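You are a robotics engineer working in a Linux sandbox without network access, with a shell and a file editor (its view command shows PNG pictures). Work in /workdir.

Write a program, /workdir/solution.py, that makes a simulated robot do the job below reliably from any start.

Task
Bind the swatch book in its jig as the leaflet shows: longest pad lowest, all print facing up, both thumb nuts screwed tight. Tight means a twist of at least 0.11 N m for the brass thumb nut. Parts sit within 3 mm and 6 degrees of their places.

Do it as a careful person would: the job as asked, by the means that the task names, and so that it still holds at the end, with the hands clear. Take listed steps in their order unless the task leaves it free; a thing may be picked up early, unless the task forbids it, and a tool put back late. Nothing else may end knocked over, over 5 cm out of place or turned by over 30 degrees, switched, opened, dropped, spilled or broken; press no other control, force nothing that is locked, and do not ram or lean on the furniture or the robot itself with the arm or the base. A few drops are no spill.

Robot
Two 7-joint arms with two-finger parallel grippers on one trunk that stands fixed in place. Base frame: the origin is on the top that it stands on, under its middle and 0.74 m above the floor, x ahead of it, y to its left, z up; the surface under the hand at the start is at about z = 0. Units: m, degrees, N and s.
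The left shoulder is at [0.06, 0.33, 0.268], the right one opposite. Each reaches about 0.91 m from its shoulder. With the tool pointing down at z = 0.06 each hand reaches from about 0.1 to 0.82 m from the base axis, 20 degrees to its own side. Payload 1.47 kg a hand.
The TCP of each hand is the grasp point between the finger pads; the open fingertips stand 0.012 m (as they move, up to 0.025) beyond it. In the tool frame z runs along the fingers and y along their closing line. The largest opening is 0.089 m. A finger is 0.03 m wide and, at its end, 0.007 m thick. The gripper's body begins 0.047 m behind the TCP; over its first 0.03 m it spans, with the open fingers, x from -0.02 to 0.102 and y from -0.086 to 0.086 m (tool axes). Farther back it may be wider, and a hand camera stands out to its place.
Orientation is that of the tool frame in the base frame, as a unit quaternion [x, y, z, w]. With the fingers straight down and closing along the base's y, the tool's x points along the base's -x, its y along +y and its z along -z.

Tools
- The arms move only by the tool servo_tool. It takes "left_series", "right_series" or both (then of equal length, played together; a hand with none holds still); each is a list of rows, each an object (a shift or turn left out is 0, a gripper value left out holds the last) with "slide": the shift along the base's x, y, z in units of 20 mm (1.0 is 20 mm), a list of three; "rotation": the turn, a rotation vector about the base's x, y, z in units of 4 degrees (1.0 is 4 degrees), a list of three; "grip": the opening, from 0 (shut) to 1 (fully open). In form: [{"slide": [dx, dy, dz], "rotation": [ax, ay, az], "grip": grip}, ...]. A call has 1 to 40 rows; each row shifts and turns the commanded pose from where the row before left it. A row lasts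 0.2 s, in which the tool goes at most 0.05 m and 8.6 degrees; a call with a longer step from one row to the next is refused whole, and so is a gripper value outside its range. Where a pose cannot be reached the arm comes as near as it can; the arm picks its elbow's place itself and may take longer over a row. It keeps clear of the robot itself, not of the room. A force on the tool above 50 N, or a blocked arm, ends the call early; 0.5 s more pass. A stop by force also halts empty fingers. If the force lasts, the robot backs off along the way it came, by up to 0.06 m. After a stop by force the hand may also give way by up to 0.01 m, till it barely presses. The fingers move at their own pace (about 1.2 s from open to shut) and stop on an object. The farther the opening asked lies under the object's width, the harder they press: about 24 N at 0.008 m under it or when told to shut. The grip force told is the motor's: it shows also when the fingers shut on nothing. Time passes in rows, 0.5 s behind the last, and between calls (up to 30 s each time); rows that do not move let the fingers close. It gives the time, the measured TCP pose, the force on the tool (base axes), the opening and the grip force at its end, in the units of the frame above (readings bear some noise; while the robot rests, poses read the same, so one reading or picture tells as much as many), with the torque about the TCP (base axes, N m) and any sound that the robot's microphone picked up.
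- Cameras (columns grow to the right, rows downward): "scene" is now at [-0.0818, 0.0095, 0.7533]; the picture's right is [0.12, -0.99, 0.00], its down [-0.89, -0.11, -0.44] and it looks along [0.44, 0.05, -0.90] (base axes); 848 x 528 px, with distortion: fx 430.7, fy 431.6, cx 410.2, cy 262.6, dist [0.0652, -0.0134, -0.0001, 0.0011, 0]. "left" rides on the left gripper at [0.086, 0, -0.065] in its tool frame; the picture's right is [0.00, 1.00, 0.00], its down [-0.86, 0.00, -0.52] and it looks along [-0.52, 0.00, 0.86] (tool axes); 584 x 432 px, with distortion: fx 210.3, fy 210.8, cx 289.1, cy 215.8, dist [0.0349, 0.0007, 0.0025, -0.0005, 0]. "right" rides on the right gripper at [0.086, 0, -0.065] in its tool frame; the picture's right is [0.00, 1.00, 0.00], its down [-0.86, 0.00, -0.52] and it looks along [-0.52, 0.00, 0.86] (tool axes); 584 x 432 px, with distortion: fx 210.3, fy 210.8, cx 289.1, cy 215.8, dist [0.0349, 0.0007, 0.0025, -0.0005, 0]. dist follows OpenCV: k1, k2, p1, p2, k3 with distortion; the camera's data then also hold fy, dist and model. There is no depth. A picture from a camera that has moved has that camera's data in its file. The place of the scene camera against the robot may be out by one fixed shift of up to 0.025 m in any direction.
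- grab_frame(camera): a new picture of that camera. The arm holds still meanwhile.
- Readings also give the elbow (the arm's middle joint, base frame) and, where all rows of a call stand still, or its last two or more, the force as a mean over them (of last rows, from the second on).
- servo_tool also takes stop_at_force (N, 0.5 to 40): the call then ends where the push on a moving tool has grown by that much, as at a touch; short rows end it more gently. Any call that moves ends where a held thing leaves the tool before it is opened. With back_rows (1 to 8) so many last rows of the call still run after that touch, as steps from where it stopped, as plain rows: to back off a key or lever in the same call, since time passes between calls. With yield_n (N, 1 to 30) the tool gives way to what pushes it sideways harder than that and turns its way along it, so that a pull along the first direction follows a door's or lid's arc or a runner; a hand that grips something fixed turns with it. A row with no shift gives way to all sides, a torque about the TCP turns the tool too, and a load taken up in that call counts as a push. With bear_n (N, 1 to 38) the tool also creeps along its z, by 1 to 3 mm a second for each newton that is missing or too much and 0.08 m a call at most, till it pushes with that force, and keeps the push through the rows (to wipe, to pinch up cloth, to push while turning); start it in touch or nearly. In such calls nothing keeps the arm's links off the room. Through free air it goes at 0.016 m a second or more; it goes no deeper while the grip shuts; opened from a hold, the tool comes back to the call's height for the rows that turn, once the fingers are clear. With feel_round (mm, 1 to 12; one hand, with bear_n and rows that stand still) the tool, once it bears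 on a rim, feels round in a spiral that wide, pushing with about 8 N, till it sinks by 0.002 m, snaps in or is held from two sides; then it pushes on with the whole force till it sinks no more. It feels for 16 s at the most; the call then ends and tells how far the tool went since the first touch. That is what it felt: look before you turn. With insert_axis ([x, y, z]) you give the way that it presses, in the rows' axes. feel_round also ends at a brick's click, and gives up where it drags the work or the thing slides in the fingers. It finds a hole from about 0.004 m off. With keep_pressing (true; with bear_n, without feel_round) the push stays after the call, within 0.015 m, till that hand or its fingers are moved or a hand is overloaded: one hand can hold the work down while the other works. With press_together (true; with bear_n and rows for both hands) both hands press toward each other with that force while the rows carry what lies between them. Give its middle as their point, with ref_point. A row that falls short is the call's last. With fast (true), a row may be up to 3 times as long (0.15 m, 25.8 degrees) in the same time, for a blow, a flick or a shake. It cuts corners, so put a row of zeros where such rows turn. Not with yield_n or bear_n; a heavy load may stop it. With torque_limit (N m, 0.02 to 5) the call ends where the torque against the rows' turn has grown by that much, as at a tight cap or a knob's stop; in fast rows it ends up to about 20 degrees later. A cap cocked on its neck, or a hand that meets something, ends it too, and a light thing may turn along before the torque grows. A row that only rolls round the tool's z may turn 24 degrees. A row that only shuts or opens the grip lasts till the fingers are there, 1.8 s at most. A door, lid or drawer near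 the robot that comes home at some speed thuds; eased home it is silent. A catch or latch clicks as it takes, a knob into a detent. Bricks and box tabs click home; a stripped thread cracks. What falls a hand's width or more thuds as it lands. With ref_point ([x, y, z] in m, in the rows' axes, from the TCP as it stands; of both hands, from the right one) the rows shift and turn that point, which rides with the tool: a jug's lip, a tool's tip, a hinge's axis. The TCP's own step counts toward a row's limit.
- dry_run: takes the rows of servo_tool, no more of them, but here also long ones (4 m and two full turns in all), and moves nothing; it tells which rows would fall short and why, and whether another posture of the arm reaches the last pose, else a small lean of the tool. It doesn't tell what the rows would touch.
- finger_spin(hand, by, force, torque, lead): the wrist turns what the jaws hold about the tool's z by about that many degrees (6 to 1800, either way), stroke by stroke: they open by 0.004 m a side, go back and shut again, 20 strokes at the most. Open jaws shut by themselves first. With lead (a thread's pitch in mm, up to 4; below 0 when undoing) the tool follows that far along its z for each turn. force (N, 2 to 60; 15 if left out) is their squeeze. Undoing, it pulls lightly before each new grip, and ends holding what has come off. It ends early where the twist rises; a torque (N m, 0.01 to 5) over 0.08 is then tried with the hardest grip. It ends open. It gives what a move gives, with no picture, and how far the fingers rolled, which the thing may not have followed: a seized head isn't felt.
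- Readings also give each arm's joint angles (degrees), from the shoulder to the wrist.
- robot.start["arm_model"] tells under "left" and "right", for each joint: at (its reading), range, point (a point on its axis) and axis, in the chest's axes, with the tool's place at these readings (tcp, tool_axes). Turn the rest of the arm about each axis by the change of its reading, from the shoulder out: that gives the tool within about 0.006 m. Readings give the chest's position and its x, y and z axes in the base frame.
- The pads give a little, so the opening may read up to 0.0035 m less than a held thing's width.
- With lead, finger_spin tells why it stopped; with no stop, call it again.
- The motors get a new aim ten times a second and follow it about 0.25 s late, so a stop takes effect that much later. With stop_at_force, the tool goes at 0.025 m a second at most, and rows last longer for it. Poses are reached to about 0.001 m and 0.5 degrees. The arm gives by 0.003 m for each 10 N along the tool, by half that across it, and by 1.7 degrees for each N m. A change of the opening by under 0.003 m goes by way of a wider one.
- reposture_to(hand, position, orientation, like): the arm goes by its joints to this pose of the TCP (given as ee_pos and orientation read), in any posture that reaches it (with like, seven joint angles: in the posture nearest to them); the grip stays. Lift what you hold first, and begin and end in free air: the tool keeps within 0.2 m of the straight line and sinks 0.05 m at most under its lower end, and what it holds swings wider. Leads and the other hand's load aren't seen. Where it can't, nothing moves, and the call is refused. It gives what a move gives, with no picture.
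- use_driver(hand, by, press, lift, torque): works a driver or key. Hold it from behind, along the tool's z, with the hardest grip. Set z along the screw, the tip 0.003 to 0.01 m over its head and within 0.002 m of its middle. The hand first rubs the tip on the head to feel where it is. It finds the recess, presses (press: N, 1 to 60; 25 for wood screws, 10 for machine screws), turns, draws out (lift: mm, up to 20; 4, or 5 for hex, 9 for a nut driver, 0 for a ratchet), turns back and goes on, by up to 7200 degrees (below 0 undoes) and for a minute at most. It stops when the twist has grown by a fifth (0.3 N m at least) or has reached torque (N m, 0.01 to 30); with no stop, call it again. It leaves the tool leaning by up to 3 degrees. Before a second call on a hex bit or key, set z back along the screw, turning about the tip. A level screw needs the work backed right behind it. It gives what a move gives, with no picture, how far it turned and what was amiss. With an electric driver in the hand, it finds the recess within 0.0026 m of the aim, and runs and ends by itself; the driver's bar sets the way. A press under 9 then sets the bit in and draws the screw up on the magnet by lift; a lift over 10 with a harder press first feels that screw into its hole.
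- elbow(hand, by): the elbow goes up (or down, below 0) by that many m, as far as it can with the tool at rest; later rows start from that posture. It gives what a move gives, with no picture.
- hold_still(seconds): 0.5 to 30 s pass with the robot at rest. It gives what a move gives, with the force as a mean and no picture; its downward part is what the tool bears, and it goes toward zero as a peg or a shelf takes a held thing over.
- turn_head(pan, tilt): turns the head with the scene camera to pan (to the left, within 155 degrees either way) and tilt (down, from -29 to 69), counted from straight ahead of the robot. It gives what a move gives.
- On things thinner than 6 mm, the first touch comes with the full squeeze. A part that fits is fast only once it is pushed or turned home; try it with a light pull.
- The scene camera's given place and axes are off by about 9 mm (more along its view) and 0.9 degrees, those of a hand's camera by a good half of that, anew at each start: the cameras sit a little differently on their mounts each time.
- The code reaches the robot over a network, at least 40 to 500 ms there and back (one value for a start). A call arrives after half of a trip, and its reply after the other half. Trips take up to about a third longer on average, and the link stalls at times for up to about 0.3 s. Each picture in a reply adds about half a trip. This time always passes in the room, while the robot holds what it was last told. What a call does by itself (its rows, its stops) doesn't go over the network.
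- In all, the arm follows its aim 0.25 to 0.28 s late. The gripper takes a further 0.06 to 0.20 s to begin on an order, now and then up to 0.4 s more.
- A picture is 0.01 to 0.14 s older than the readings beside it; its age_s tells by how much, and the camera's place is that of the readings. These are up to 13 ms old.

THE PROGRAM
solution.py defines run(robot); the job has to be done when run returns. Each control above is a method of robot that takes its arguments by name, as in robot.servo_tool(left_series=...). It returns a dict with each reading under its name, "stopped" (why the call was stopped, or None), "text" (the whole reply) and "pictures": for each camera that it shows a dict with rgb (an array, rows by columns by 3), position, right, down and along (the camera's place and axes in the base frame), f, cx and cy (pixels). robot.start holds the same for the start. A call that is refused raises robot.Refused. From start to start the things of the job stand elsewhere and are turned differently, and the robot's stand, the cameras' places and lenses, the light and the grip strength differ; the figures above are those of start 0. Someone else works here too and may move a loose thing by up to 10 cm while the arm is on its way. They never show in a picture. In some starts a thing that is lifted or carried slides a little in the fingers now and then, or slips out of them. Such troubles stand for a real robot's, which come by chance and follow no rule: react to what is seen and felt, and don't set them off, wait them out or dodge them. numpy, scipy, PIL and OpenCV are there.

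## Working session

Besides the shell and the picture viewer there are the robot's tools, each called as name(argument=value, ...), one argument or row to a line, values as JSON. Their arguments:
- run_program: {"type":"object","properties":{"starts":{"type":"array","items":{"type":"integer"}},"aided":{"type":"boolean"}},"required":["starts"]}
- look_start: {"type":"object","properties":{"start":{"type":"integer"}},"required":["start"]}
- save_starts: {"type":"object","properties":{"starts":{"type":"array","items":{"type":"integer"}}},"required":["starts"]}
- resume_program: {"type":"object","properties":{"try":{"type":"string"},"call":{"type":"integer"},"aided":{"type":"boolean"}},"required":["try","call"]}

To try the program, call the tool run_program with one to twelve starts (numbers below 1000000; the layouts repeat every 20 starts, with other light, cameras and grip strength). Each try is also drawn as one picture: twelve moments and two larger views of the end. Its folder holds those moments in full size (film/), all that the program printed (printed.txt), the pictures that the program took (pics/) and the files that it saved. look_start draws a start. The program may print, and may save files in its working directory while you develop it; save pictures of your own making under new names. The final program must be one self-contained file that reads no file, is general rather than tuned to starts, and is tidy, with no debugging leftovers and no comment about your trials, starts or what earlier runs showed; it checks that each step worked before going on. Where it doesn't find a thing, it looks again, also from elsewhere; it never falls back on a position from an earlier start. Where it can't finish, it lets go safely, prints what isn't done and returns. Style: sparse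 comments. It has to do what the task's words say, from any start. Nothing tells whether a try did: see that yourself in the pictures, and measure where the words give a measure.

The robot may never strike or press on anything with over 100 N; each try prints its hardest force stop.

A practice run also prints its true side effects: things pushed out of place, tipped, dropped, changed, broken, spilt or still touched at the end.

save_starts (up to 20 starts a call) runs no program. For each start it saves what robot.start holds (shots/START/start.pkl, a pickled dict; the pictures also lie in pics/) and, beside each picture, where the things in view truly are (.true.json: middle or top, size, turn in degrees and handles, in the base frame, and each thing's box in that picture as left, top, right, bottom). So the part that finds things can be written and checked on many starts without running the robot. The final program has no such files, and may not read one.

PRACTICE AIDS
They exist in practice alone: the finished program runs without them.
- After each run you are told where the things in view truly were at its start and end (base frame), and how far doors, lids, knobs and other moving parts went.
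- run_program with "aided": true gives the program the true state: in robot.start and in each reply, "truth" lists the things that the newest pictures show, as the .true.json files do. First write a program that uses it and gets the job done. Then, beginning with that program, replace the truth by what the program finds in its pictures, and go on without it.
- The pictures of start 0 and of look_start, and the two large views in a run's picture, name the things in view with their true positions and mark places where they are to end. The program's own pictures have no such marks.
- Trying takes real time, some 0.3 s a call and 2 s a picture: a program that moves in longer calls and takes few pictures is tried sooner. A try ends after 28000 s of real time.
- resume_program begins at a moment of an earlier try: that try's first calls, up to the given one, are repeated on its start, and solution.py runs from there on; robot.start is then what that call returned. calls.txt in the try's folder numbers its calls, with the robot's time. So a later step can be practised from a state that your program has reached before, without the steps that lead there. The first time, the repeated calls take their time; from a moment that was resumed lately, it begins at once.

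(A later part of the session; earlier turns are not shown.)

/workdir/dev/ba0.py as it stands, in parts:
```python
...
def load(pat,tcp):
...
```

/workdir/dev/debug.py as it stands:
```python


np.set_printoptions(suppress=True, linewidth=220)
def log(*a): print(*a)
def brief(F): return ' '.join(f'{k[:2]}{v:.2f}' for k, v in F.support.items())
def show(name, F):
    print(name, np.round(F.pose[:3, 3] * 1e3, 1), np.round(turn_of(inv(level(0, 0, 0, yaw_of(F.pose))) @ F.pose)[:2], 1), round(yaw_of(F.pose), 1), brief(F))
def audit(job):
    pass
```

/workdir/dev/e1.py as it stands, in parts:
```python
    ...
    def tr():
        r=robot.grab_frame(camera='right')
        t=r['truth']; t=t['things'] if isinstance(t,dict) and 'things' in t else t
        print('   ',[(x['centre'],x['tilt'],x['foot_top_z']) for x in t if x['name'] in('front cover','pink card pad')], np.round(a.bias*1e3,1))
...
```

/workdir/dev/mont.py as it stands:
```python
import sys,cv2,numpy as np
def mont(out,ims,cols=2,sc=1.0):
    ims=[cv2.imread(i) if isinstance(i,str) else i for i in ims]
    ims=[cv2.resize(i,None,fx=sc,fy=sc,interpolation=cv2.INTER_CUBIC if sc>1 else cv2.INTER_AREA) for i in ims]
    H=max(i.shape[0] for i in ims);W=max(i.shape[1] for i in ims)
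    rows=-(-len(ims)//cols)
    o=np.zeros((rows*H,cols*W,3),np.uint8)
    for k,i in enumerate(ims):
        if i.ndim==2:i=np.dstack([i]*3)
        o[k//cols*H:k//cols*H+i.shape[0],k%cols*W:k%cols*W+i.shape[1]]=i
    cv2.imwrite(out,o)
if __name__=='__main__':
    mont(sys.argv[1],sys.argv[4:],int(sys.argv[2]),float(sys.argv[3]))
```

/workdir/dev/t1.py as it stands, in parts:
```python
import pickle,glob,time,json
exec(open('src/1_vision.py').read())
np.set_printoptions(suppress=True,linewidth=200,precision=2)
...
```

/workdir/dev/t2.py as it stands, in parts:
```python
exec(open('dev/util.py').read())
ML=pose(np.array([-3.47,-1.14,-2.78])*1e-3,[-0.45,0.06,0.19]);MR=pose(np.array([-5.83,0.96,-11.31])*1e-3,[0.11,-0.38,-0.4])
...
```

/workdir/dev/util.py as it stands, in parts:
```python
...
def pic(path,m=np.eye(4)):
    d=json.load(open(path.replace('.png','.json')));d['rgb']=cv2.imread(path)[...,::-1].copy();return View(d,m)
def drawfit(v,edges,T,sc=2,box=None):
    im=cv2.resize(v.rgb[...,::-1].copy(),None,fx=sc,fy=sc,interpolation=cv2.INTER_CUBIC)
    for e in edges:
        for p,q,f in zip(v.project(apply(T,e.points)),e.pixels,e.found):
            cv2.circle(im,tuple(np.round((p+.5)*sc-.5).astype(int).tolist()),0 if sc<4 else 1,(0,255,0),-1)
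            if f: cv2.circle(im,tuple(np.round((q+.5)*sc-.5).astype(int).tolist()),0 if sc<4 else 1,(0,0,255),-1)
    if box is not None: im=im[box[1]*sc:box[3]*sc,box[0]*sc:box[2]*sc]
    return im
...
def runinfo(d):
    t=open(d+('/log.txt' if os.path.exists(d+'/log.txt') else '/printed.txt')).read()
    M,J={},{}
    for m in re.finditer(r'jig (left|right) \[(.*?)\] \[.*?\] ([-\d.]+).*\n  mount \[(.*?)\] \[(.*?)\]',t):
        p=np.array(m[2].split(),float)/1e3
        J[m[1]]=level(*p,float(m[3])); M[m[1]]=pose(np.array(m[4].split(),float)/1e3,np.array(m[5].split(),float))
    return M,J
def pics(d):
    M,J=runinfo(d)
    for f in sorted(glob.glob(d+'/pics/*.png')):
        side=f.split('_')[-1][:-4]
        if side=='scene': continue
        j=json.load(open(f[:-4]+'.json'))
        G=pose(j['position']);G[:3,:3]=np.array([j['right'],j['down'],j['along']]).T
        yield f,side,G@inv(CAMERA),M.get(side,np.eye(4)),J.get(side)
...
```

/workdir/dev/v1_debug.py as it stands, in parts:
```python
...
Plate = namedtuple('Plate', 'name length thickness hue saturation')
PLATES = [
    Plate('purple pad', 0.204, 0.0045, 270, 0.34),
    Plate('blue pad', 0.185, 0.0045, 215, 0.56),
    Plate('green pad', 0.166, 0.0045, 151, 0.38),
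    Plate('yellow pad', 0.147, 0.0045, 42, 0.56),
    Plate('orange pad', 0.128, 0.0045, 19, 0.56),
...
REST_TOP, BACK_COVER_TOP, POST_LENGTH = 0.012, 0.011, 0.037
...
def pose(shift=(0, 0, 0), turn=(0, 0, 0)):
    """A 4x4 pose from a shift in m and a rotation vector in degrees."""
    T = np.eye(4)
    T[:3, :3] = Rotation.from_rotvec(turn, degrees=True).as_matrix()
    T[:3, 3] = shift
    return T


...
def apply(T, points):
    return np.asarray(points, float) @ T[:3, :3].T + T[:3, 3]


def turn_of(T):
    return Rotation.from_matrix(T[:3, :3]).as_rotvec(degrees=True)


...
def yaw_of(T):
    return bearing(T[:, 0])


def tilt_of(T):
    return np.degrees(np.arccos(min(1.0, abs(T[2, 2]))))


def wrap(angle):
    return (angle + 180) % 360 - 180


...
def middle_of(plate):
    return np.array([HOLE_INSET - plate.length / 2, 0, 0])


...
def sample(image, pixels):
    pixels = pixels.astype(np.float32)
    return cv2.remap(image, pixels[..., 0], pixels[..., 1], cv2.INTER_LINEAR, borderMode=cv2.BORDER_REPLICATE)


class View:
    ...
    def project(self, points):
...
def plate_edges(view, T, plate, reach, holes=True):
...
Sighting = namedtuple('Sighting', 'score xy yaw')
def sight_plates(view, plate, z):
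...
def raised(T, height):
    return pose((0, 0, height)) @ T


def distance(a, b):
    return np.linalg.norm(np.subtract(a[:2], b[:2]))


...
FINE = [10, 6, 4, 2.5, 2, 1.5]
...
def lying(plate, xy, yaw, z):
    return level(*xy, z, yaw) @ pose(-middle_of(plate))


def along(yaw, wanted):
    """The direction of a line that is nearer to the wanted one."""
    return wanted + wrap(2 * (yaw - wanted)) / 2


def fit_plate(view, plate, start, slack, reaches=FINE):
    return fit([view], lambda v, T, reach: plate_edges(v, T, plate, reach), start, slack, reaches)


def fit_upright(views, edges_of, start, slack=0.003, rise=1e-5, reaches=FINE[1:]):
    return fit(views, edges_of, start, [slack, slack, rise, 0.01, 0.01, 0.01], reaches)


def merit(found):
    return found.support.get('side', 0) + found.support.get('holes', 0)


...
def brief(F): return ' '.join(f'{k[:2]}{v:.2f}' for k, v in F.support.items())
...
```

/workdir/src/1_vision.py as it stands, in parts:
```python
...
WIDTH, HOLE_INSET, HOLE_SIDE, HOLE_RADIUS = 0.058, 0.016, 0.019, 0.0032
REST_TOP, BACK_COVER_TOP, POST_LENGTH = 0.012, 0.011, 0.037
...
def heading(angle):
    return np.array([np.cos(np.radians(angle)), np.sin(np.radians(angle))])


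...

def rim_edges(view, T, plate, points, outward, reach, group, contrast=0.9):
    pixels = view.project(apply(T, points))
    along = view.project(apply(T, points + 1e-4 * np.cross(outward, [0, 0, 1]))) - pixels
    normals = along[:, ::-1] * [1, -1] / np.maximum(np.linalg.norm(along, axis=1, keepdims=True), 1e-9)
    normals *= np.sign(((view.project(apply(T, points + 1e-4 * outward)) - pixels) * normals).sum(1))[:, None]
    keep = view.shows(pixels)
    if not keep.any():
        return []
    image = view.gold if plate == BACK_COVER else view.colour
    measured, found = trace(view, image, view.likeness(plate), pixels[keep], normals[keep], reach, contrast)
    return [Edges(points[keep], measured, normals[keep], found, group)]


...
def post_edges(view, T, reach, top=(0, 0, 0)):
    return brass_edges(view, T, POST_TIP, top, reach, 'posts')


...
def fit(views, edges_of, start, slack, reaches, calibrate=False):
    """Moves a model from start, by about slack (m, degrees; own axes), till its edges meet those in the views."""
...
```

resume_program(
  try="013_start1",
  call=258,
  aided=true,
)

```text
start 1: the program ran to its end; ended at 330 s after 31 calls; force stops 0; side effects: none; picture: runs/018_start1/film.png
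truly, at the start (base frame, m): purple card pad middle [0.295, -0.314, 0.014], turned -100.0 degrees; blue card pad middle [0.37, 0.271, 0.014], turned -99.0 degrees; green card pad middle [0.192, 0.298, 0.014], turned -99.0 degrees; yellow card pad middle [0.384, -0.329, 0.014], turned -100.0 degrees; orange card pad middle [0.281, 0.285, 0.014], turned -99.0 degrees; pink card pad middle [0.206, -0.299, 0.014], turned -100.0 degrees; front cover middle [0.404, -0.02, 0.014], turned -116.0 degrees; brass thumb nut middle [0.192, 0.039, 0.007], turned 143.0 degrees; brass thumb nut middle [0.36, 0.439, 0.007], turned 137.0 degrees; leaflet middle [0.6, -0.038, 0.133], turned -88.0 degrees; cover rest middle [0.404, -0.02, 0.006], turned -116.0 degrees; cover board carton middle [0.65, 0.46, 0.045], turned -88.0 degrees; card rest middle [0.281, 0.285, 0.006], turned -99.0 degrees; back cover middle [0.26, 0.02, 0.028], turned -90.0 degrees
truly, at the end (base frame, m): purple card pad middle [0.261, 0.024, 0.013], turned -90.0 degrees; blue card pad middle [0.261, 0.033, 0.018], turned -90.0 degrees; green card pad middle [0.261, 0.042, 0.022], turned -90.0 degrees; yellow card pad middle [0.26, 0.052, 0.027], turned -91.0 degrees; orange card pad middle [0.26, 0.061, 0.031], turned -90.0 degrees; pink card pad middle [0.261, 0.071, 0.036], turned -90.0 degrees; front cover middle [0.262, 0.081, 0.041], turned -90.0 degrees; brass thumb nut middle [0.192, 0.039, 0.007], turned 143.0 degrees; brass thumb nut middle [0.36, 0.439, 0.007], turned 137.0 degrees; back cover middle [0.261, 0.021, 0.028], turned -90.0 degrees; cover rest middle [0.404, -0.02, 0.006], turned -116.0 degrees; card rest middle [0.281, 0.285, 0.006], turned -99.0 degrees; leaflet middle [0.6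, -0.038, 0.133], turned -88.0 degrees; card rest middle [0.295, -0.314, 0.006], turned -100.0 degrees
    [([0.261, 0.071, 0.036], 0, [0.033, 0.038]), ([0.261, 0.081, 0.041], 2, [0.038, 0.045])] [ 0.2 -0.2 -0.1]
    [([0.261, 0.071, 0.036], 0, [0.033, 0.038]), ([0.261, 0.081, 0.041], 2, [0.038, 0.045])] [ 0.3 -0.3 -0.2]
0.07 [259.3 109.7  69.4] [ 0.2  0.  -0.6] 
    [([0.261, 0.071, 0.036], 0, [0.033, 0.038]), ([0.261, 0.081, 0.041], 2, [0.038, 0.045])] [ 0.3 -0.3 -0.2]
0.068 [259.3 109.9  68.5] [-0.1 -0.5 -1.1] 
    [([0.261, 0.071, 0.036], 0, [0.033, 0.038]), ([0.261, 0.081, 0.041], 2, [0.038, 0.045])] [ 0.3 -0.3 -0.2]
0.066 [259.3 109.8  68.1] [-0.4  1.5  4.5] 
    [([0.261, 0.071, 0.036], 0, [0.033, 0.038]), ([0.261, 0.081, 0.042], 0, [0.04, 0.044])] [ 0.3 -0.3 -0.2]
0.064 [259.4 109.9  67.9] [-2.  -3.9 11.1] 
    [([0.261, 0.071, 0.036], 0, [0.033, 0.038]), ([0.262, 0.081, 0.042], 0, [0.04, 0.044])] [ 0.3 -0.3 -0.2]
    SHORT right [0.26  0.109 0.062] [-0.0004  0.0013  0.0057] [61.1, 16.5, 4.5, 125.1, -1.9, 38.3, -23.3]
0.062 [259.6 110.3  67.7] [-5.3 -8.  21.6] 
    [([0.261, 0.071, 0.036], 0, [0.033, 0.038]), ([0.262, 0.081, 0.042], 0, [0.041, 0.044])] [ 0.3 -0.3 -0.2]
    SHORT right [0.26  0.109 0.1  ] [-0.0004 -0.0021 -0.0095] [60.6, 13.4, 5.0, 124.8, -1.5, 42.0, -23.7]
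    [([0.261, 0.071, 0.036], 0, [0.033, 0.038]), ([0.262, 0.081, 0.041], 2, [0.038, 0.045])] [ 0.3 -0.3 -0.1]
0.03 [340.5 108.3  29.1] [0.2 0.4 0. ] 
0.028 [340.3 109.4  27.3] [-0.3  0.4  0.2] 
0.026 [340.5 109.4  26.2] [0.6 1.  0.3] 
0.024 [339.4 109.2  24.5] [-0.4 -0.1  1. ] 
0.022 [339.6 109.4  24.5] [-2.4 -0.7  7.3]
```

```bash
cd /workdir; cat > dev/coverset.py <<'E'
exec(open('dev/util.py').read())
import pickle
C=PLATES[-1]
def truth(layout):
    out={}
    for f in glob.glob(f'shots/{layout}/pics/*.true.json'):
        d=json.load(open(f))
        for t in (d if isinstance(d,list) else d.get('things',d)): out.setdefault(t['name'],t)
    return out
items=[]
for d in sorted(glob.glob('runs/01[23]_*')):
    n=int(d.split('start')[1]); tr=truth(n%20)
    for P in PLATES:
        t=tr.get(P.name.replace(' pad',' card pad'))
        if not t: continue
        T0=lying(P,t['centre'][:2],t['yaw']+180,REST_TOP+P.thickness); k=0
        for f,s,T,M,J in pics(d):
            if int(os.path.basename(f)[:3])<47 or abs(T[2,2])<.99: continue
            if distance(T[:,3],t['centre'])<0.09 and abs(wrap(yaw_of(T)-yaw_of(T0)))<5 and 0.055<T[2,3]<0.18 and k<(6 if P==C else 2):
                v=pic(f,M); ss=[x for x in sight_plates(v,P,T0[2,3]) if distance(x.xy,t['centre'])<0.012]
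                if ss: items.append((f,M,P,T0,ss[0],T)); k+=1
pickle.dump([(f,M,tuple(P),T0,tuple(s),T) for f,M,P,T0,s,T in items],open('dev/restset.pkl','wb')); print(len(items),sum(i[2]==C for i in items))
E
python3 dev/coverset.py; cat > dev/resttest.py <<'E'
exec(open('dev/util.py').read())
if len(sys.argv)>1: exec(open(sys.argv[1]).read())
R={}
for f,M,P,T0,s,T in pickle.load(open('dev/restset.pkl','rb')):
    P=Plate(*P); s=Sighting(*s); v=pic(f,M)
    F=fit_plate(v,P,lying(P,s.xy,along(s.yaw,yaw_of(T0)),T0[2,3]),[0.006,0.006,0.012,5,5,3],[14]+FINE)
    W=fit_plate(v,P,lying(P,s.xy,along(s.yaw,yaw_of(T0))+180,T0[2,3]),[0.006,0.006,0.012,5,5,3],[14]+FINE)
    e=inv(T0@pose(middle_of(P)))@F.pose@pose(middle_of(P))
    row=np.r_[e[:3,3]*1e3,turn_of(e),merit(F),merit(W)]
    R.setdefault(P.name,[]).append(row)
    if merit(F)<1.5 or tilt_of(e)>2 or abs(row[2])>2: print(f[5:],P.name,round(T[2,3],3),row,brief(F))
for k,r in R.items():
    r=np.array(r);print(k,len(r),'mean',r.mean(0),'sd',r.std(0),'min',r[:,6].min().round(2),'wrong max',r[:,7].max().round(2))
E
time python3 dev/resttest.py
```

```text
148 34
012_start18/pics/106_left.png green pad 0.13 [ 0.34  2.37 -3.52 -0.07 -0.38  0.25  1.73  1.14] he1.00 ho0.78 si0.95
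012_start18/pics/121_left.png green pad 0.128 [ 0.17  2.1  -3.15 -0.44 -0.33  0.26  1.74  1.07] he1.00 ho0.82 si0.92
012_start18/pics/052_right.png yellow pad 0.13 [-0.68  0.6  -2.12 -1.7  -0.01  0.    2.    1.18] he0.94 ho1.00 si1.00
012_start18/pics/083_left.png orange pad 0.132 [-1.53  4.45 -7.36  3.25 -1.17 -0.16  1.97  1.11] he0.94 ho1.00 si0.97
012_start18/pics/087_left.png orange pad 0.065 [-1.08  3.72 -1.96 -3.08  0.08  0.48  1.29  1.17] he0.94 ho0.47 si0.82
012_start18/pics/056_right.png pink pad 0.066 [-1.52  4.76 -2.42 -2.31 -0.44 -0.65  1.34  1.08] he0.67 ho0.47 si0.87
012_start19/pics/056_right.png yellow pad 0.068 [-2.1  -5.14 -3.98  0.79 -0.08  0.11  1.47  0.77] he0.83 ho0.60 si0.87
012_start19/pics/083_left.png orange pad 0.066 [-2.68  4.42 -4.18 -1.67 -0.34 -0.41  1.42  1.02] he0.78 ho0.55 si0.87
012_start19/pics/052_right.png pink pad 0.129 [-1.65  4.08 -6.04  3.18 -0.78 -0.5   2.    1.23] he1.00 ho1.00 si1.00
012_start19/pics/056_right.png pink pad 0.068 [-4.35  9.04 -8.52  2.5  -0.04 -0.13  1.53  1.23] he0.94 ho0.65 si0.88
012_start19/pics/229_right.png front cover 0.067 [ 2.41 -0.4   0.65 -0.32  3.05  0.14  0.85  0.73] he0.61 ho0.10 si0.75 ta1.00
013_start1/pics/109_left.png green pad 0.13 [-1.56  1.87 -4.85  1.29 -0.95 -0.06  1.84  1.12] he0.78 ho0.97 si0.87
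013_start1/pics/112_left.png green pad 0.13 [-1.73  2.34 -4.39 -1.08 -0.01  0.49  1.61  1.14] he1.00 ho0.62 si0.98
013_start1/pics/053_right.png yellow pad 0.131 [-1.59 -3.53 -6.17 -3.02 -0.93  1.04  1.97  1.18] he1.00 ho1.00 si0.97
013_start1/pics/057_right.png yellow pad 0.067 [-2.39 -7.12 -6.72 -1.06 -0.07  0.55  1.4   0.88] he1.00 ho0.55 si0.85
013_start1/pics/213_right.png pink pad 0.129 [-3.21  0.29 -2.96  2.86 -0.48  0.25  1.68  1.11] he0.50 ho0.80 si0.88
013_start1/pics/216_right.png pink pad 0.131 [-2.73  1.15 -4.44  3.08 -0.33  0.22  2.    1.23] he1.00 ho1.00 si1.00
013_start1/pics/246_right.png front cover 0.13 [ 2.52 -0.07  0.85 -2.13  3.68  1.05  1.24  0.93] he0.94 ho0.28 si0.97 ta1.00
013_start1/pics/248_right.png front cover 0.129 [ 3.23 -0.65  2.86 -0.53  3.08  0.99  0.98  0.75] he0.94 ho0.25 si0.73 ta1.00
013_start1/pics/250_right.png front cover 0.17 [ 3.67 -0.25  2.55 -0.9   6.76  1.19  0.92  0.72] he0.83 ho0.15 si0.77 ta1.00
013_start1/pics/253_right.png front cover 0.11 [ 3.52 -0.88  1.91 -0.07  3.44  0.8   0.96  0.78] he0.94 ho0.23 si0.73 ta1.00
013_start1/pics/262_right.png front cover 0.063 [ 3.26 -1.04  1.27  0.14  2.72  0.66  0.93  0.8 ] he0.94 ho0.15 si0.78 ta1.00
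013_start1/pics/265_right.png front cover 0.13 [ 3.53 -0.68  2.1  -0.3   4.57  1.24  0.96  0.75] he0.89 ho0.17 si0.78 ta1.00
013_start2/pics/052_right.png yellow pad 0.129 [-0.09 -3.58 -6.44 -2.9  -0.89  0.6   1.97  1.15] he0.94 ho1.00 si0.97
013_start2/pics/081_left.png orange pad 0.131 [-0.32  3.06 -5.07  1.88 -0.75 -0.9   1.92  1.1 ] he1.00 ho0.97 si0.95
013_start2/pics/084_left.png orange pad 0.067 [-0.97  5.11 -4.93 -0.06  0.09 -0.31  1.4   1.25] he0.78 ho0.55 si0.85
013_start2/pics/056_right.png pink pad 0.065 [-2.3   5.33 -6.19  0.6   0.22  0.15  1.48  1.13] he0.72 ho0.62 si0.85
013_start3/pics/136_left.png green pad 0.129 [ 0.23 -3.43 -4.15  1.95 -0.73 -0.22  1.88  1.03] he0.94 ho1.00 si0.88
013_start3/pics/150_left.png green pad 0.129 [ 0.3  -3.41 -4.58  1.7  -0.47 -0.1   1.95  1.18] he0.83 ho1.00 si0.95
013_start3/pics/101_left.png orange pad 0.066 [-1.59  6.74 -5.68  0.63  0.1   0.26  1.42  1.07] he0.83 ho0.57 si0.85
013_start3/pics/116_left.png orange pad 0.067 [ 0.55  3.16 -0.94 -2.87  0.11  0.37  1.39  1.22] he1.00 ho0.42 si0.97
013_start3/pics/056_right.png pink pad 0.13 [-2.19  3.72 -5.57  3.37 -1.17 -1.1   2.    1.23] he0.89 ho1.00 si1.00
013_start3/pics/059_right.png pink pad 0.066 [-2.44  4.97 -3.51 -1.73 -0.68 -1.15  1.51  1.18] he0.78 ho0.62 si0.88
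013_start4/pics/105_left.png green pad 0.131 [-2.51  2.65 -2.5   2.09 -0.03 -0.46  1.78  0.94] he0.94 ho1.00 si0.78
013_start4/pics/054_right.png yellow pad 0.129 [-0.85 -2.74 -6.19 -3.   -0.79  0.87  1.97  1.22] he0.89 ho1.00 si0.97
013_start4/pics/085_left.png orange pad 0.067 [-2.89  5.44 -4.48 -0.35 -0.08 -0.42  1.47  1.13] he0.72 ho0.60 si0.87
013_start4/pics/057_right.png pink pad 0.067 [-4.71  8.6  -7.71  1.98 -0.34 -0.26  1.51  1.17] he1.00 ho0.62 si0.88
013_start5/pics/110_left.png green pad 0.127 [-0.23  1.48 -3.24  0.43 -0.38 -0.55  1.81  1.04] he0.94 ho0.97 si0.83
013_start5/pics/114_left.png green pad 0.13 [-0.78  2.93 -6.07  2.47 -1.23 -0.94  1.81  1.06] he0.89 ho0.97 si0.83
013_start5/pics/049_right.png yellow pad 0.13 [-0.28 -3.44 -5.78 -3.04 -0.93  1.06  1.97  1.17] he1.00 ho1.00 si0.97
013_start5/pics/087_left.png orange pad 0.13 [-1.41  2.28 -5.04  2.46 -1.25 -1.07  1.9   1.17] he1.00 ho1.00 si0.90
013_start5/pics/091_left.png orange pad 0.065 [-1.35  2.99 -2.61 -2.23 -0.08 -0.29  1.36  1.03] he0.72 ho0.53 si0.83
013_start5/pics/248_left.png front cover 0.065 [ 3.38 -1.25  1.15 -0.33  2.6   0.93  0.86  0.73] he0.61 ho0.12 si0.73 ta1.00
013_start5/pics/277_left.png front cover 0.062 [ 3.85 -1.88  1.07 -0.63  2.59  1.11  0.86  0.73] he0.61 ho0.12 si0.73 ta1.00
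013_start6/pics/055_right.png yellow pad 0.13 [-0.71 -3.24 -5.65 -3.47 -0.38  0.47  2.    1.13] he1.00 ho1.00 si1.00
013_start6/pics/059_right.png yellow pad 0.065 [-0.44 -4.83 -4.21  0.58  0.4  -0.18  1.39  0.84] he1.00 ho0.57 si0.82
013_start6/pics/089_left.png orange pad 0.066 [-2.22  4.53 -5.22 -0.4  -0.09  0.04  1.45  1.17] he0.83 ho0.60 si0.85
013_start6/pics/265_right.png front cover 0.064 [ 4.09 -0.43  0.81 -0.29  2.86  0.93  0.96  0.77] he0.72 ho0.17 si0.78 ta1.00
013_start7/pics/053_right.png yellow pad 0.128 [-1.44 -1.99 -4.95 -2.82 -0.85  1.08  1.92  1.17] he1.00 ho1.00 si0.92
013_start7/pics/082_left.png orange pad 0.132 [-2.24  4.34 -6.08  2.88 -0.78 -0.82  1.97  1.18] he0.83 ho1.00 si0.97
013_start7/pics/085_left.png orange pad 0.065 [-3.36  6.6  -6.97  1.61 -0.11 -0.48  1.5   1.06] he0.78 ho0.65 si0.85
013_start7/pics/232_right.png pink pad 0.131 [-3.91  1.49 -3.99  3.97 -0.1   0.45  1.62  1.2 ] he0.33 ho0.62 si1.00
013_start8/pics/057_right.png yellow pad 0.066 [-0.98 -3.33 -1.18  2.77  0.29 -0.57  1.27  0.82] he0.94 ho0.45 si0.82
013_start8/pics/053_right.png pink pad 0.13 [-1.55  3.45 -6.42  2.82 -1.12 -1.23  1.98  1.25] he0.94 ho1.00 si0.98
013_start8/pics/057_right.png pink pad 0.066 [-2.51  7.26 -7.35  1.14  0.17 -0.51  1.46  0.98] he1.00 ho0.57 si0.88
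purple pad 20 mean [-0.22  0.01  0.12  0.15  0.1   0.12  1.96  1.17] sd [0.45 0.58 0.37 0.46 0.17 0.3  0.02 0.06] min 1.91 wrong max 1.26
blue pad 20 mean [-0.49  0.14  0.1  -0.06  0.13  0.17  1.99  1.03] sd [0.61 0.84 0.35 0.45 0.22 0.34 0.02 0.09] min 1.95 wrong max 1.23
green pad 20 mean [-0.56  0.64 -1.98  0.42 -0.15 -0.05  1.86  1.08] sd [0.88 1.78 2.08 1.03 0.46 0.38 0.1  0.07] min 1.61 wrong max 1.23
yellow pad 19 mean [-0.75 -1.93 -2.66 -1.09  0.08  0.3   1.85  1.08] sd [0.74 2.36 2.94 1.6  0.74 0.49 0.25 0.15] min 1.27 wrong max 1.22
orange pad 19 mean [-1.52  2.9  -3.2  -0.14 -0.06 -0.11  1.7   1.13] sd [0.9  2.45 2.63 1.83 0.59 0.49 0.28 0.06] min 1.29 wrong max 1.25
pink pad 16 mean [-2.19  3.38 -3.91  1.28 -0.07 -0.22  1.74  1.18] sd [1.35 3.05 3.09 1.89 0.73 0.56 0.24 0.07] min 1.34 wrong max 1.25
front cover 34 mean [ 0.57 -0.27  0.12 -0.21  0.9   0.41  1.49  0.87] sd [2.   0.74 1.21 0.46 1.88 0.5  0.36 0.08] min 0.85 wrong max 1.0
real	0m20.323s
user	0m20.464s
sys	0m0.128s
```

```bash
cd /workdir; python3 - <<'E'
exec(open('dev/util.py').read())
ims=[]
for f,M,P,T0,s,T in pickle.load(open('dev/restset.pkl','rb')):
    P=Plate(*P)
    if (f[5:],P.name) in [('013_start2/pics/052_right.png','yellow pad'),('013_start4/pics/057_right.png','pink pad'),('013_start7/pics/085_left.png','orange pad')]:
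        v=pic(f,M); c=v.project(apply(T0,middle_of(P)/2)).astype(int)
        ims.append(drawfit(v,plate_edges(v,T0,P,2.5),T0,4,(c[0]-65,max(0,c[1]-80),c[0]+65,c[1]+80)))
mont('v/a.png',ims,3,1)
E
```

```text
(no output)
```

View /workdir/v/a.png

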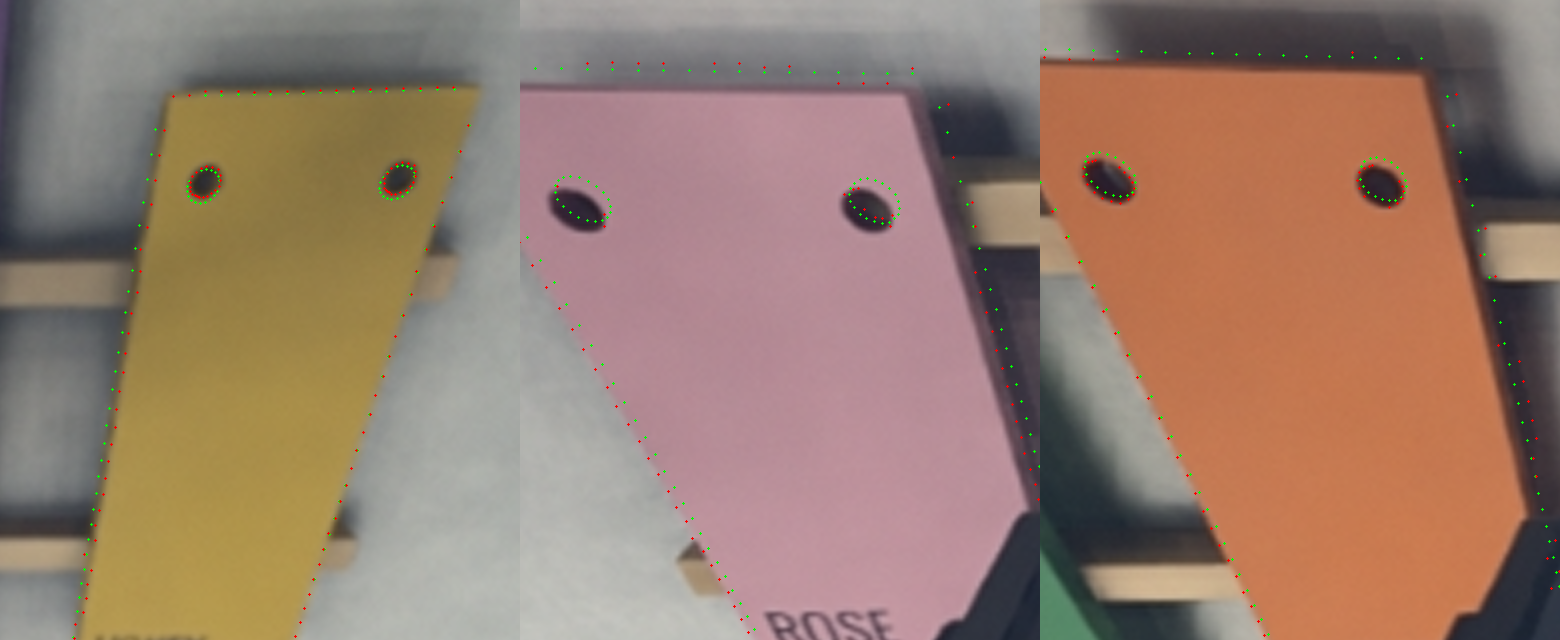

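```bash
cd /workdir; cat > dev/t_trace.py <<'E'
import os
K=float(os.environ.get('K',1)); POW=float(os.environ.get('POW',.5))
def trace(view, image, like, pixels, normals, reach, contrast=0.9):
    steps = np.arange(-reach - 3.5, reach + 3.6, 0.5)
    lines = pixels[:, None] + steps[:, None] * normals[:, None]
    profile = sample(image, lines).reshape(*lines.shape[:2], -1)
    alike = sample(like, lines)
    slope = np.linalg.norm(profile[:, 7:-5] - profile[:, 5:-7], axis=2)
    before, here, after = slope[:, :-2], slope[:, 1:-1], slope[:, 2:]
    sharp = np.linalg.norm(profile[:, 8:-6] - profile[:, 6:-8] - K*(profile[:, 12:-2] - profile[:, 2:-12]) / 5, axis=2)
    inner, outer, steps = alike[:, 2:-12], alike[:, 12:-2], steps[7:-7]
    score = sharp**POW * ((here >= before) & (here > after) & (here > 0.015)) * (0.1 + inner) * (1 - contrast * outer)
    best = np.arange(len(pixels)), (score / (1 + (steps / (2 * reach)) ** 2)).argmax(1)
    bend = np.minimum(before[best] - 2 * here[best] + after[best], -1e-6)
    offset = steps[best[1]] + np.clip(0.25 * (before[best] - after[best]) / bend, -0.5, 0.5)
    return pixels + offset[:, None] * normals, score[best] > 0
E
python3 - <<'E'
import pickle,numpy as np
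it=pickle.load(open('/workdir/dev/restset.pkl','rb'))
def side(i):
    T0,T=i[3],i[5]; return abs((np.linalg.inv(T0)@T)[1,3])
it=[i for i in it if side(i)<0.025]; print(len(it)); pickle.dump(it,open('/workdir/dev/restset.pkl','wb'))
E
for p in "1 .5" "1 1"; do set -- $p; echo K $1 POW $2; K=$1 POW=$2 python3 dev/resttest.py dev/t_trace.py | cut -c1-200; done
```

```text
90
K 1 POW .5
013_start1/pics/248_right.png front cover 0.129 [ 3.27 -0.5   2.92 -0.35  3.25  0.77  1.03  0.82] he0.83 ho0.23 si0.80 ta1.00
013_start1/pics/253_right.png front cover 0.11 [ 3.31 -0.57  1.27  0.38  4.04  0.51  1.09  0.9 ] he0.94 ho0.17 si0.92 ta1.00
013_start5/pics/274_left.png front cover 0.13 [-1.03 -1.07 -2.28  0.43 -1.23  0.31  1.62  0.88] he0.72 ho0.75 si0.87 ta1.00
purple pad 19 mean [-0.2  -0.05  0.04  0.16  0.06  0.12  1.95  1.17] sd [0.46 0.49 0.45 0.49 0.23 0.3  0.03 0.05] min 1.89 wrong max 1.24
blue pad 17 mean [-0.38  0.2   0.15 -0.17  0.05  0.14  1.99  1.03] sd [0.56 0.88 0.33 0.37 0.16 0.34 0.02 0.08] min 1.95 wrong max 1.2
yellow pad 7 mean [-0.41  0.47  0.67 -0.34  0.85  0.03  2.    1.16] sd [0.57 0.42 0.45 0.23 0.47 0.28 0.   0.03] min 2.0 wrong max 1.2
front cover 33 mean [-0.45 -0.21 -0.4  -0.13 -0.    0.33  1.72  0.91] sd [1.31 0.72 0.97 0.42 1.08 0.38 0.19 0.04] min 1.03 wrong max 0.98
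green pad 7 mean [-0.29  0.13  0.16 -0.2   0.29  0.04  1.94  1.07] sd [0.6  0.7  0.53 0.37 0.17 0.29 0.04 0.04] min 1.85 wrong max 1.12
orange pad 3 mean [-1.77 -0.27  0.26 -0.34  0.4   0.4   2.    1.17] sd [0.11 0.84 0.26 0.74 0.56 0.33 0.   0.02] min 2.0 wrong max 1.2
pink pad 4 mean [-0.39 -0.01  0.5  -0.18  0.81  0.24  2.    1.2 ] sd [0.5  0.64 0.24 0.3  0.24 0.19 0.   0.02] min 2.0 wrong max 1.23
K 1 POW 1
013_start1/pics/250_right.png front cover 0.17 [-2.18 -0.04 -2.18 -0.05 -0.36  0.58  1.87  0.97] he0.83 ho0.90 si0.97 ta1.00
013_start5/pics/274_left.png front cover 0.13 [-0.97 -1.08 -2.13  0.6  -1.25  0.25  1.54  0.88] he0.72 ho0.68 si0.87 ta1.00
purple pad 19 mean [-0.2  -0.04  0.03  0.12  0.05  0.11  1.94  1.17] sd [0.46 0.5  0.44 0.51 0.24 0.3  0.03 0.06] min 1.89 wrong max 1.28
blue pad 17 mean [-0.38  0.2   0.15 -0.16  0.06  0.14  1.98  1.05] sd [0.56 0.88 0.34 0.39 0.15 0.34 0.02 0.09] min 1.92 wrong max 1.18
yellow pad 7 mean [-0.41  0.47  0.67 -0.33  0.86  0.03  2.    1.13] sd [0.58 0.42 0.46 0.28 0.45 0.28 0.   0.07] min 2.0 wrong max 1.2
front cover 33 mean [-0.77 -0.19 -0.61 -0.15 -0.24  0.34  1.74  0.92] sd [0.93 0.72 0.73 0.42 0.58 0.38 0.1  0.04] min 1.52 wrong max 1.0
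green pad 7 mean [-0.28  0.12  0.19 -0.22  0.31  0.04  1.93  1.05] sd [0.6  0.7  0.52 0.39 0.17 0.29 0.04 0.01] min 1.85 wrong max 1.08
orange pad 3 mean [-1.77 -0.28  0.27 -0.31  0.42  0.4   2.    1.16] sd [0.11 0.84 0.26 0.76 0.58 0.34 0.   0.01] min 2.0 wrong max 1.18
pink pad 4 mean [-0.4  -0.03  0.57 -0.11  0.9   0.25  2.    1.21] sd [0.51 0.65 0.26 0.25 0.3  0.19 0.   0.02] min 2.0 wrong max 1.23
```

```bash
cd /workdir; cp -r src src_v1; python3 - <<'E'
p='src/1_vision.py'; s=open(p).read()
old=s[s.index("def trace("):s.index("def rim_edges")]
new='''def trace(view, image, like, pixels, normals, reach, contrast=0.9):
    """The likeliest edge along each normal: sharp, unlike a shadow's, with the thing's colour inside and another outside."""
    steps = np.arange(-reach - 3.5, reach + 3.6, 0.5)
    lines = pixels[:, None] + steps[:, None] * normals[:, None]
    profile = sample(image, lines).reshape(*lines.shape[:2], -1)
    alike = sample(like, lines)
    change = profile[:, 7:-5] - profile[:, 5:-7]
    slope = np.linalg.norm(change, axis=2)
    before, here, after = slope[:, :-2], slope[:, 1:-1], slope[:, 2:]
    sharp = np.linalg.norm(change[:, 1:-1] - (profile[:, 12:-2] - profile[:, 2:-12]) / 5, axis=2)
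    inner, outer, steps = alike[:, 2:-12], alike[:, 12:-2], steps[7:-7]
    score = sharp * ((here >= before) & (here > after) & (here > 0.015)) * (0.1 + inner) * (1 - contrast * outer)
    best = np.arange(len(pixels)), (score / (1 + (steps / (2 * reach)) ** 2)).argmax(1)
    bend = np.minimum(before[best] - 2 * here[best] + after[best], -1e-6)
    offset = steps[best[1]] + np.clip(0.25 * (before[best] - after[best]) / bend, -0.5, 0.5)
    return pixels + offset[:, None] * normals, score[best] > 0


'''
open(p,'w').write(s.replace(old,new))
E
cat > dev/caltest.py <<'E'
exec(open('dev/util.py').read())
for d in sorted(glob.glob('runs/01[23]_*')):
    M,J=runinfo(d); L=list(pics(d))
    for side in ('right','left'):
        j=J[side]; vs=[]
        for back, z, turn in ((0.07, 0.15, 0), (0.04, 0.12, -80), (-0.01, 0.09, 0), (0.04, 0.085, 0), (0.08, 0.085, 0)):
            yaw=yaw_of(j)+turn; xy=j[:2,3]-back*heading(yaw)
            c=[(distance(T[:,3],xy)+abs(T[2,3]-z),f) for f,s,T,_,_ in L[:20] if s==side]
            vs.append(pic(min(c)[1]))
        F=fit(vs,jig_edges,j@pose((0.003,-0.003,0)),[0.008,0.008,1e-4,0.05,0.05,3],[20,14]+FINE,calibrate=True)
        print(d[5:],side,(inv(j)@F.pose)[:2,3]*1e3,(F.mount-M[side])[:3,3]*1e3,turn_of(inv(M[side])@F.mount),brief(F))
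E
python3 dev/caltest.py
cat > dev/seattest.py <<'E'
exec(open('dev/util.py').read())
def posts_edges(view,T,reach): return [e for s in (-1,1) for e in post_edges(view,T,reach,[0,s*HOLE_SIDE,POST_LENGTH])]
for d in sorted(glob.glob('runs/01[23]_*')):
    M,J=runinfo(d); out=[]
    for f,s,T,m,j in pics(d):
        if int(os.path.basename(f)[:3])<50: continue
        h=0
        for P in PLATES:
            h+=P.thickness; place=raised(j,h)
            if distance(T[:,3],apply(place,middle_of(P)))<0.004 and abs(T[2,3]-0.1)<0.0035:
                v=pic(f,m); F=fit_plate(v,P,place,[0.003,0.003,0.006,1.5,3,2],[16]+FINE); e=inv(place)@F.pose
                if merit(F)>1 and e[2,3]<0.012:
                    G=fit_upright([v],posts_edges,j,0.001,reaches=FINE[2:])
                    out.append(f"{P.name[:2]} {np.round((inv(j)@G.pose)[:2,3]*1e3,1)} {G.support.get('posts',0):.2f} pl{np.round(e[:3,3]*1e3,1)}")
    print(d[5:],' | '.join(out))
E
python3 dev/seattest.py
```

```text
012_start18 right [-0.01  0.02] [ 0.02  0.03 -0.01] [ 0.01 -0.   -0.01] he1.00 po0.97 si0.97 ta1.00
012_start18 left [-0.03 -0.08] [0.07 0.03 0.  ] [ 0.01 -0.01 -0.01] he1.00 po0.93 si0.96 ta1.00
012_start19 right [ 0.02 -0.05] [-0.01  0.01  0.02] [0.   0.   0.01] he1.00 po0.93 si0.98 ta1.00
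012_start19 left [ 0.02 -0.03] [ 0.03 -0.02  0.01] [ 0.   -0.01 -0.01] he0.99 po0.92 si0.96 ta1.00
013_start1 right [-0.02 -0.02] [-0.01  0.02 -0.01] [-0.    0.01 -0.01] he0.99 po0.96 si0.96 ta1.00
013_start1 left [ 0.03 -0.02] [-0.02  0.   -0.01] [ 0.    0.01 -0.02] he0.99 po0.93 si0.98 ta1.00
013_start2 right [-0.02 -0.02] [ 0.   -0.02 -0.02] [-0.02 -0.    0.02] he1.00 po0.95 si0.96 ta1.00
013_start2 left [ 0.02 -0.04] [0.07 0.03 0.01] [ 0.02 -0.03  0.02] he1.00 po0.94 si0.95 ta1.00
013_start3 right [0.03 0.01] [-0.05  0.01  0.  ] [ 0.  0. -0.] he1.00 po0.96 si0.96 ta1.00
013_start3 left [0.   0.05] [-0.02 -0.05 -0.03] [-0.02  0.01  0.  ] he1.00 po0.96 si0.96 ta1.00
013_start4 right [0.   0.02] [-0.    0.    0.05] [0.01 0.   0.01] he0.98 po0.96 si0.97 ta1.00
013_start4 left [-0.01  0.01] [-0.03 -0.02 -0.01] [-0.01  0.02 -0.  ] he1.00 po0.88 si0.96 ta1.00
013_start5 right [-0.03 -0.01] [ 0.03 -0.04  0.04] [-0.   -0.01 -0.  ] he0.96 po1.00 si0.95 ta1.00
013_start5 left [ 0.01 -0.01] [-0.06 -0.01 -0.1 ] [-0.01  0.02 -0.01] he0.98 po0.95 si0.95 ta1.00
013_start6 right [0.03 0.03] [ 0.02 -0.   -0.02] [ 0.   -0.01  0.01] he0.98 po0.99 si0.97 ta1.00
013_start6 left [ 0.03 -0.04] [-0.03 -0.02 -0.06] [-0.02  0.    0.02] he1.00 po0.97 si0.96 ta1.00
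013_start7 right [0.01 0.  ] [0.01 0.04 0.05] [ 0.01 -0.   -0.  ] he0.97 po0.97 si0.97 ta1.00
013_start7 left [ 0.03 -0.  ] [-0.06  0.    0.01] [ 0.    0.01 -0.01] he0.89 po0.97 si0.96 ta1.00
013_start8 right [-0.01 -0.02] [ 0.   -0.   -0.01] [-0.01  0.   -0.  ] he0.97 po0.99 si0.97 ta1.00
013_start8 left [0.05 0.01] [ 0.02  0.01 -0.01] [-0.01 -0.01  0.03] he1.00 po0.89 si0.96 ta1.00
012_start18 pu [ 0.5 -0.3] 1.00 pl[ 0.3 -0.6 -0.3] | bl [-0.8 -0.5] 1.00 pl[-1.1 -0.  -0.8] | gr [0.4 0.1] 0.89 pl[ 0.6  0.2 -0.7] | ye [-0.4 -0.6] 0.73 pl[-1.3 -0.   0.5] | or [ 0.9 -0.1] 0.39 pl[-0.8 -0.2 -0.1] | pi [ 0.1 -0.2] 0.97 pl[-1.3 -0.3  0.6] | fr [ 0.5 -0.3] 0.98 pl[ 2.2 -2.3  7.8]
012_start19 pu [ 0.  -0.1] 1.00 pl[-0.2 -0.  -0.1] | bl [ 0.1 -0.5] 1.00 pl[ 0.2 -0.6 -0.9] | gr [-0.4  0.4] 1.00 pl[-0.5  0.5 -0.2] | ye [-0.5 -0.4] 0.74 pl[-1.2  0.3  0.7] | or [ 0.3 -0.9] 0.38 pl[-0.4 -1.1  0.3] | pi [ 0.6 -0.7] 0.95 pl[ 2.1 -1.1  7.3] | pi [ 0.2 -0.7] 0.97 pl[ 0.  -1.   1.1] | fr [0.7 0.3] 1.00 pl[-0.4  0.  -0.3]
013_start1 pu [ 0.5 -0.9] 1.00 pl[ 0.8 -1.  -0.3] | bl [0.4 0.2] 1.00 pl[0.7 0.3 0. ] | gr [ 0.5 -0.1] 1.00 pl[ 0.2 -0.2  0.7] | ye [0.2 0.1] 0.64 pl[-0.1  0.1  0.5] | or [1.3 0.8] 0.66 pl[-0.1  0.9 -0.1] | pi [ 0.5 -0.1] 0.97 pl[ 1.4 -0.2 -0.3] | fr [ 0.9 -0.7] 1.00 pl[ 1.1 -1.7  4.6] | fr [ 0.8 -0.8] 1.00 pl[ 1.3 -1.9  4.8] | fr [ 0.9 -0.3] 1.00 pl[ 1.8 -1.4  5. ] | fr [ 0.7 -0.4] 1.00 pl[ 1.4 -1.5  5.2] | fr [ 0.6 -0.8] 1.00 pl[-1.5 -0.7  2.7]
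013_start2 pu [ 0.5 -0.4] 1.00 pl[ 0.8 -0.5 -0.2] | bl [-0.4 -0.6] 1.00 pl[-0.9 -0.8 -0.2] | gr [ 0.5 -0.6] 1.00 pl[ 0.7 -0.9  0.1] | ye [-0.1  0.6] 0.92 pl[-0.4  1.   0.8] | or [0.5 0.1] 0.34 pl[0.  0.5 0.7] | pi [ 0.3 -0.1] 0.87 pl[-1.4  0.3  0.5] | fr [ 0.8 -0.7] 1.00 pl[ 0.7 -1.7  4.4] | fr [ 1.  -0.6] 1.00 pl[ 1.3 -1.8  4.8] | fr [ 0.8 -0.7] 1.00 pl[ 0.8 -1.8  4.4] | fr [ 0.7 -0.7] 1.00 pl[ 1.1 -1.8  4.6] | fr [ 0.2 -0.2] 1.00 pl[-0.7  0.   0.8]
013_start3 pu [ 0.4 -0.6] 1.00 pl[ 0.5 -0.8  0.1] | bl [ 0.1 -0.9] 1.00 pl[ 0.5 -1.1  0.5] | gr [-0.3 -0.4] 0.94 pl[-1.1 -0.3  0.2] | ye [ 0.1 -0.1] 0.68 pl[-0.4  0.   0.7] | or [0.4 0.7] 0.51 pl[-0.7  0.5  1.2] | pi [-0.4 -0.4] 1.00 pl[-1.9 -0.7  0.7] | fr [-0.2 -0.2] 1.00 pl[-1.7 -0.3 -0.8]
013_start4 pu [ 0.1 -0.1] 1.00 pl[-0.  -0.3 -0.7] | bl [ 0.4 -0. ] 1.00 pl[ 0.1 -0.1  0.4] | gr [ 0.6 -0.7] 1.00 pl[ 0.8 -0.5  0.6] | ye [ 0.7 -0.4] 0.93 pl[ 0.2 -0.4  0.6] | or [ 0.1 -0.3] 0.00 pl[ 0.  -0.4 -3.8] | or [ 0.1 -0.1] 0.41 pl[-1.3 -0.6  1.2] | pi [-0.1 -0.5] 1.00 pl[-0.5 -0.1  0.3] | fr [ 0.2 -0.2] 1.00 pl[-0.2  0.4 -0.4]
013_start5 pu [0.3 0.1] 1.00 pl[ 0.7  0.7 -1. ] | bl [ 0.4 -0.4] 1.00 pl[0.9 0.1 0.3] | gr [-0.8  0.5] 0.95 pl[-0.8  1.   0.1] | ye [-0.4 -0.1] 0.95 pl[-0.5 -0.7 -0.2] | or [ 0.  -0.1] 0.42 pl[-1.  -0.8  1.5] | pi [ 0.3 -0. ] 1.00 pl[-0.   0.3  0.2]
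013_start6 pu [-0.2  0.6] 0.97 pl[-0.5  1.2  0.2] | bl [-0.6 -0.4] 1.00 pl[-0.8 -0.1 -0.1] | gr [ 0.2 -0.5] 0.97 pl[-0.3  0.2  0.2] | ye [-0.4  0.4] 0.83 pl[-1.   0.6  0.3] | or [0.3 0.1] 0.36 pl[-0.4 -0.7  0.6] | pi [ 0.7 -0.4] 0.88 pl[ 1.5 -1.2  7.1] | pi [ 0.3 -0.7] 0.85 pl[ 0.4 -0.7  1. ] | fr [ 0.7 -0.2] 1.00 pl[-0.2  0.4  0.5]
013_start7 pu [0.3 0.2] 1.00 pl[ 0.8  0.4 -1.1] | bl [-0.4  0.3] 1.00 pl[-0.4  0.1 -0.7] | gr [0.4 0. ] 1.00 pl[ 0.2  0.6 -0.1] | ye [ 0.1 -0.6] 0.70 pl[-0.6 -0.8  0.2] | or [1.3 0.5] 0.35 pl[ 0.4  0.5 -0. ] | fr [ 0.7 -0.1] 1.00 pl[0.8 0.9 3.9] | fr [ 0.6 -0.5] 1.00 pl[1.  0.6 3.9] | fr [ 0.7 -0.2] 1.00 pl[1.1 0.6 2.9] | fr [ 0.6 -0.4] 0.97 pl[1.3 0.9 4.3] | fr [0.7 0.4] 1.00 pl[-0.   0.4  3. ]
013_start8 pu [-0.6 -0.6] 1.00 pl[-0.8 -0.9 -0.8] | bl [-0.3 -0. ] 1.00 pl[-0.7  0.3 -0.1]
```

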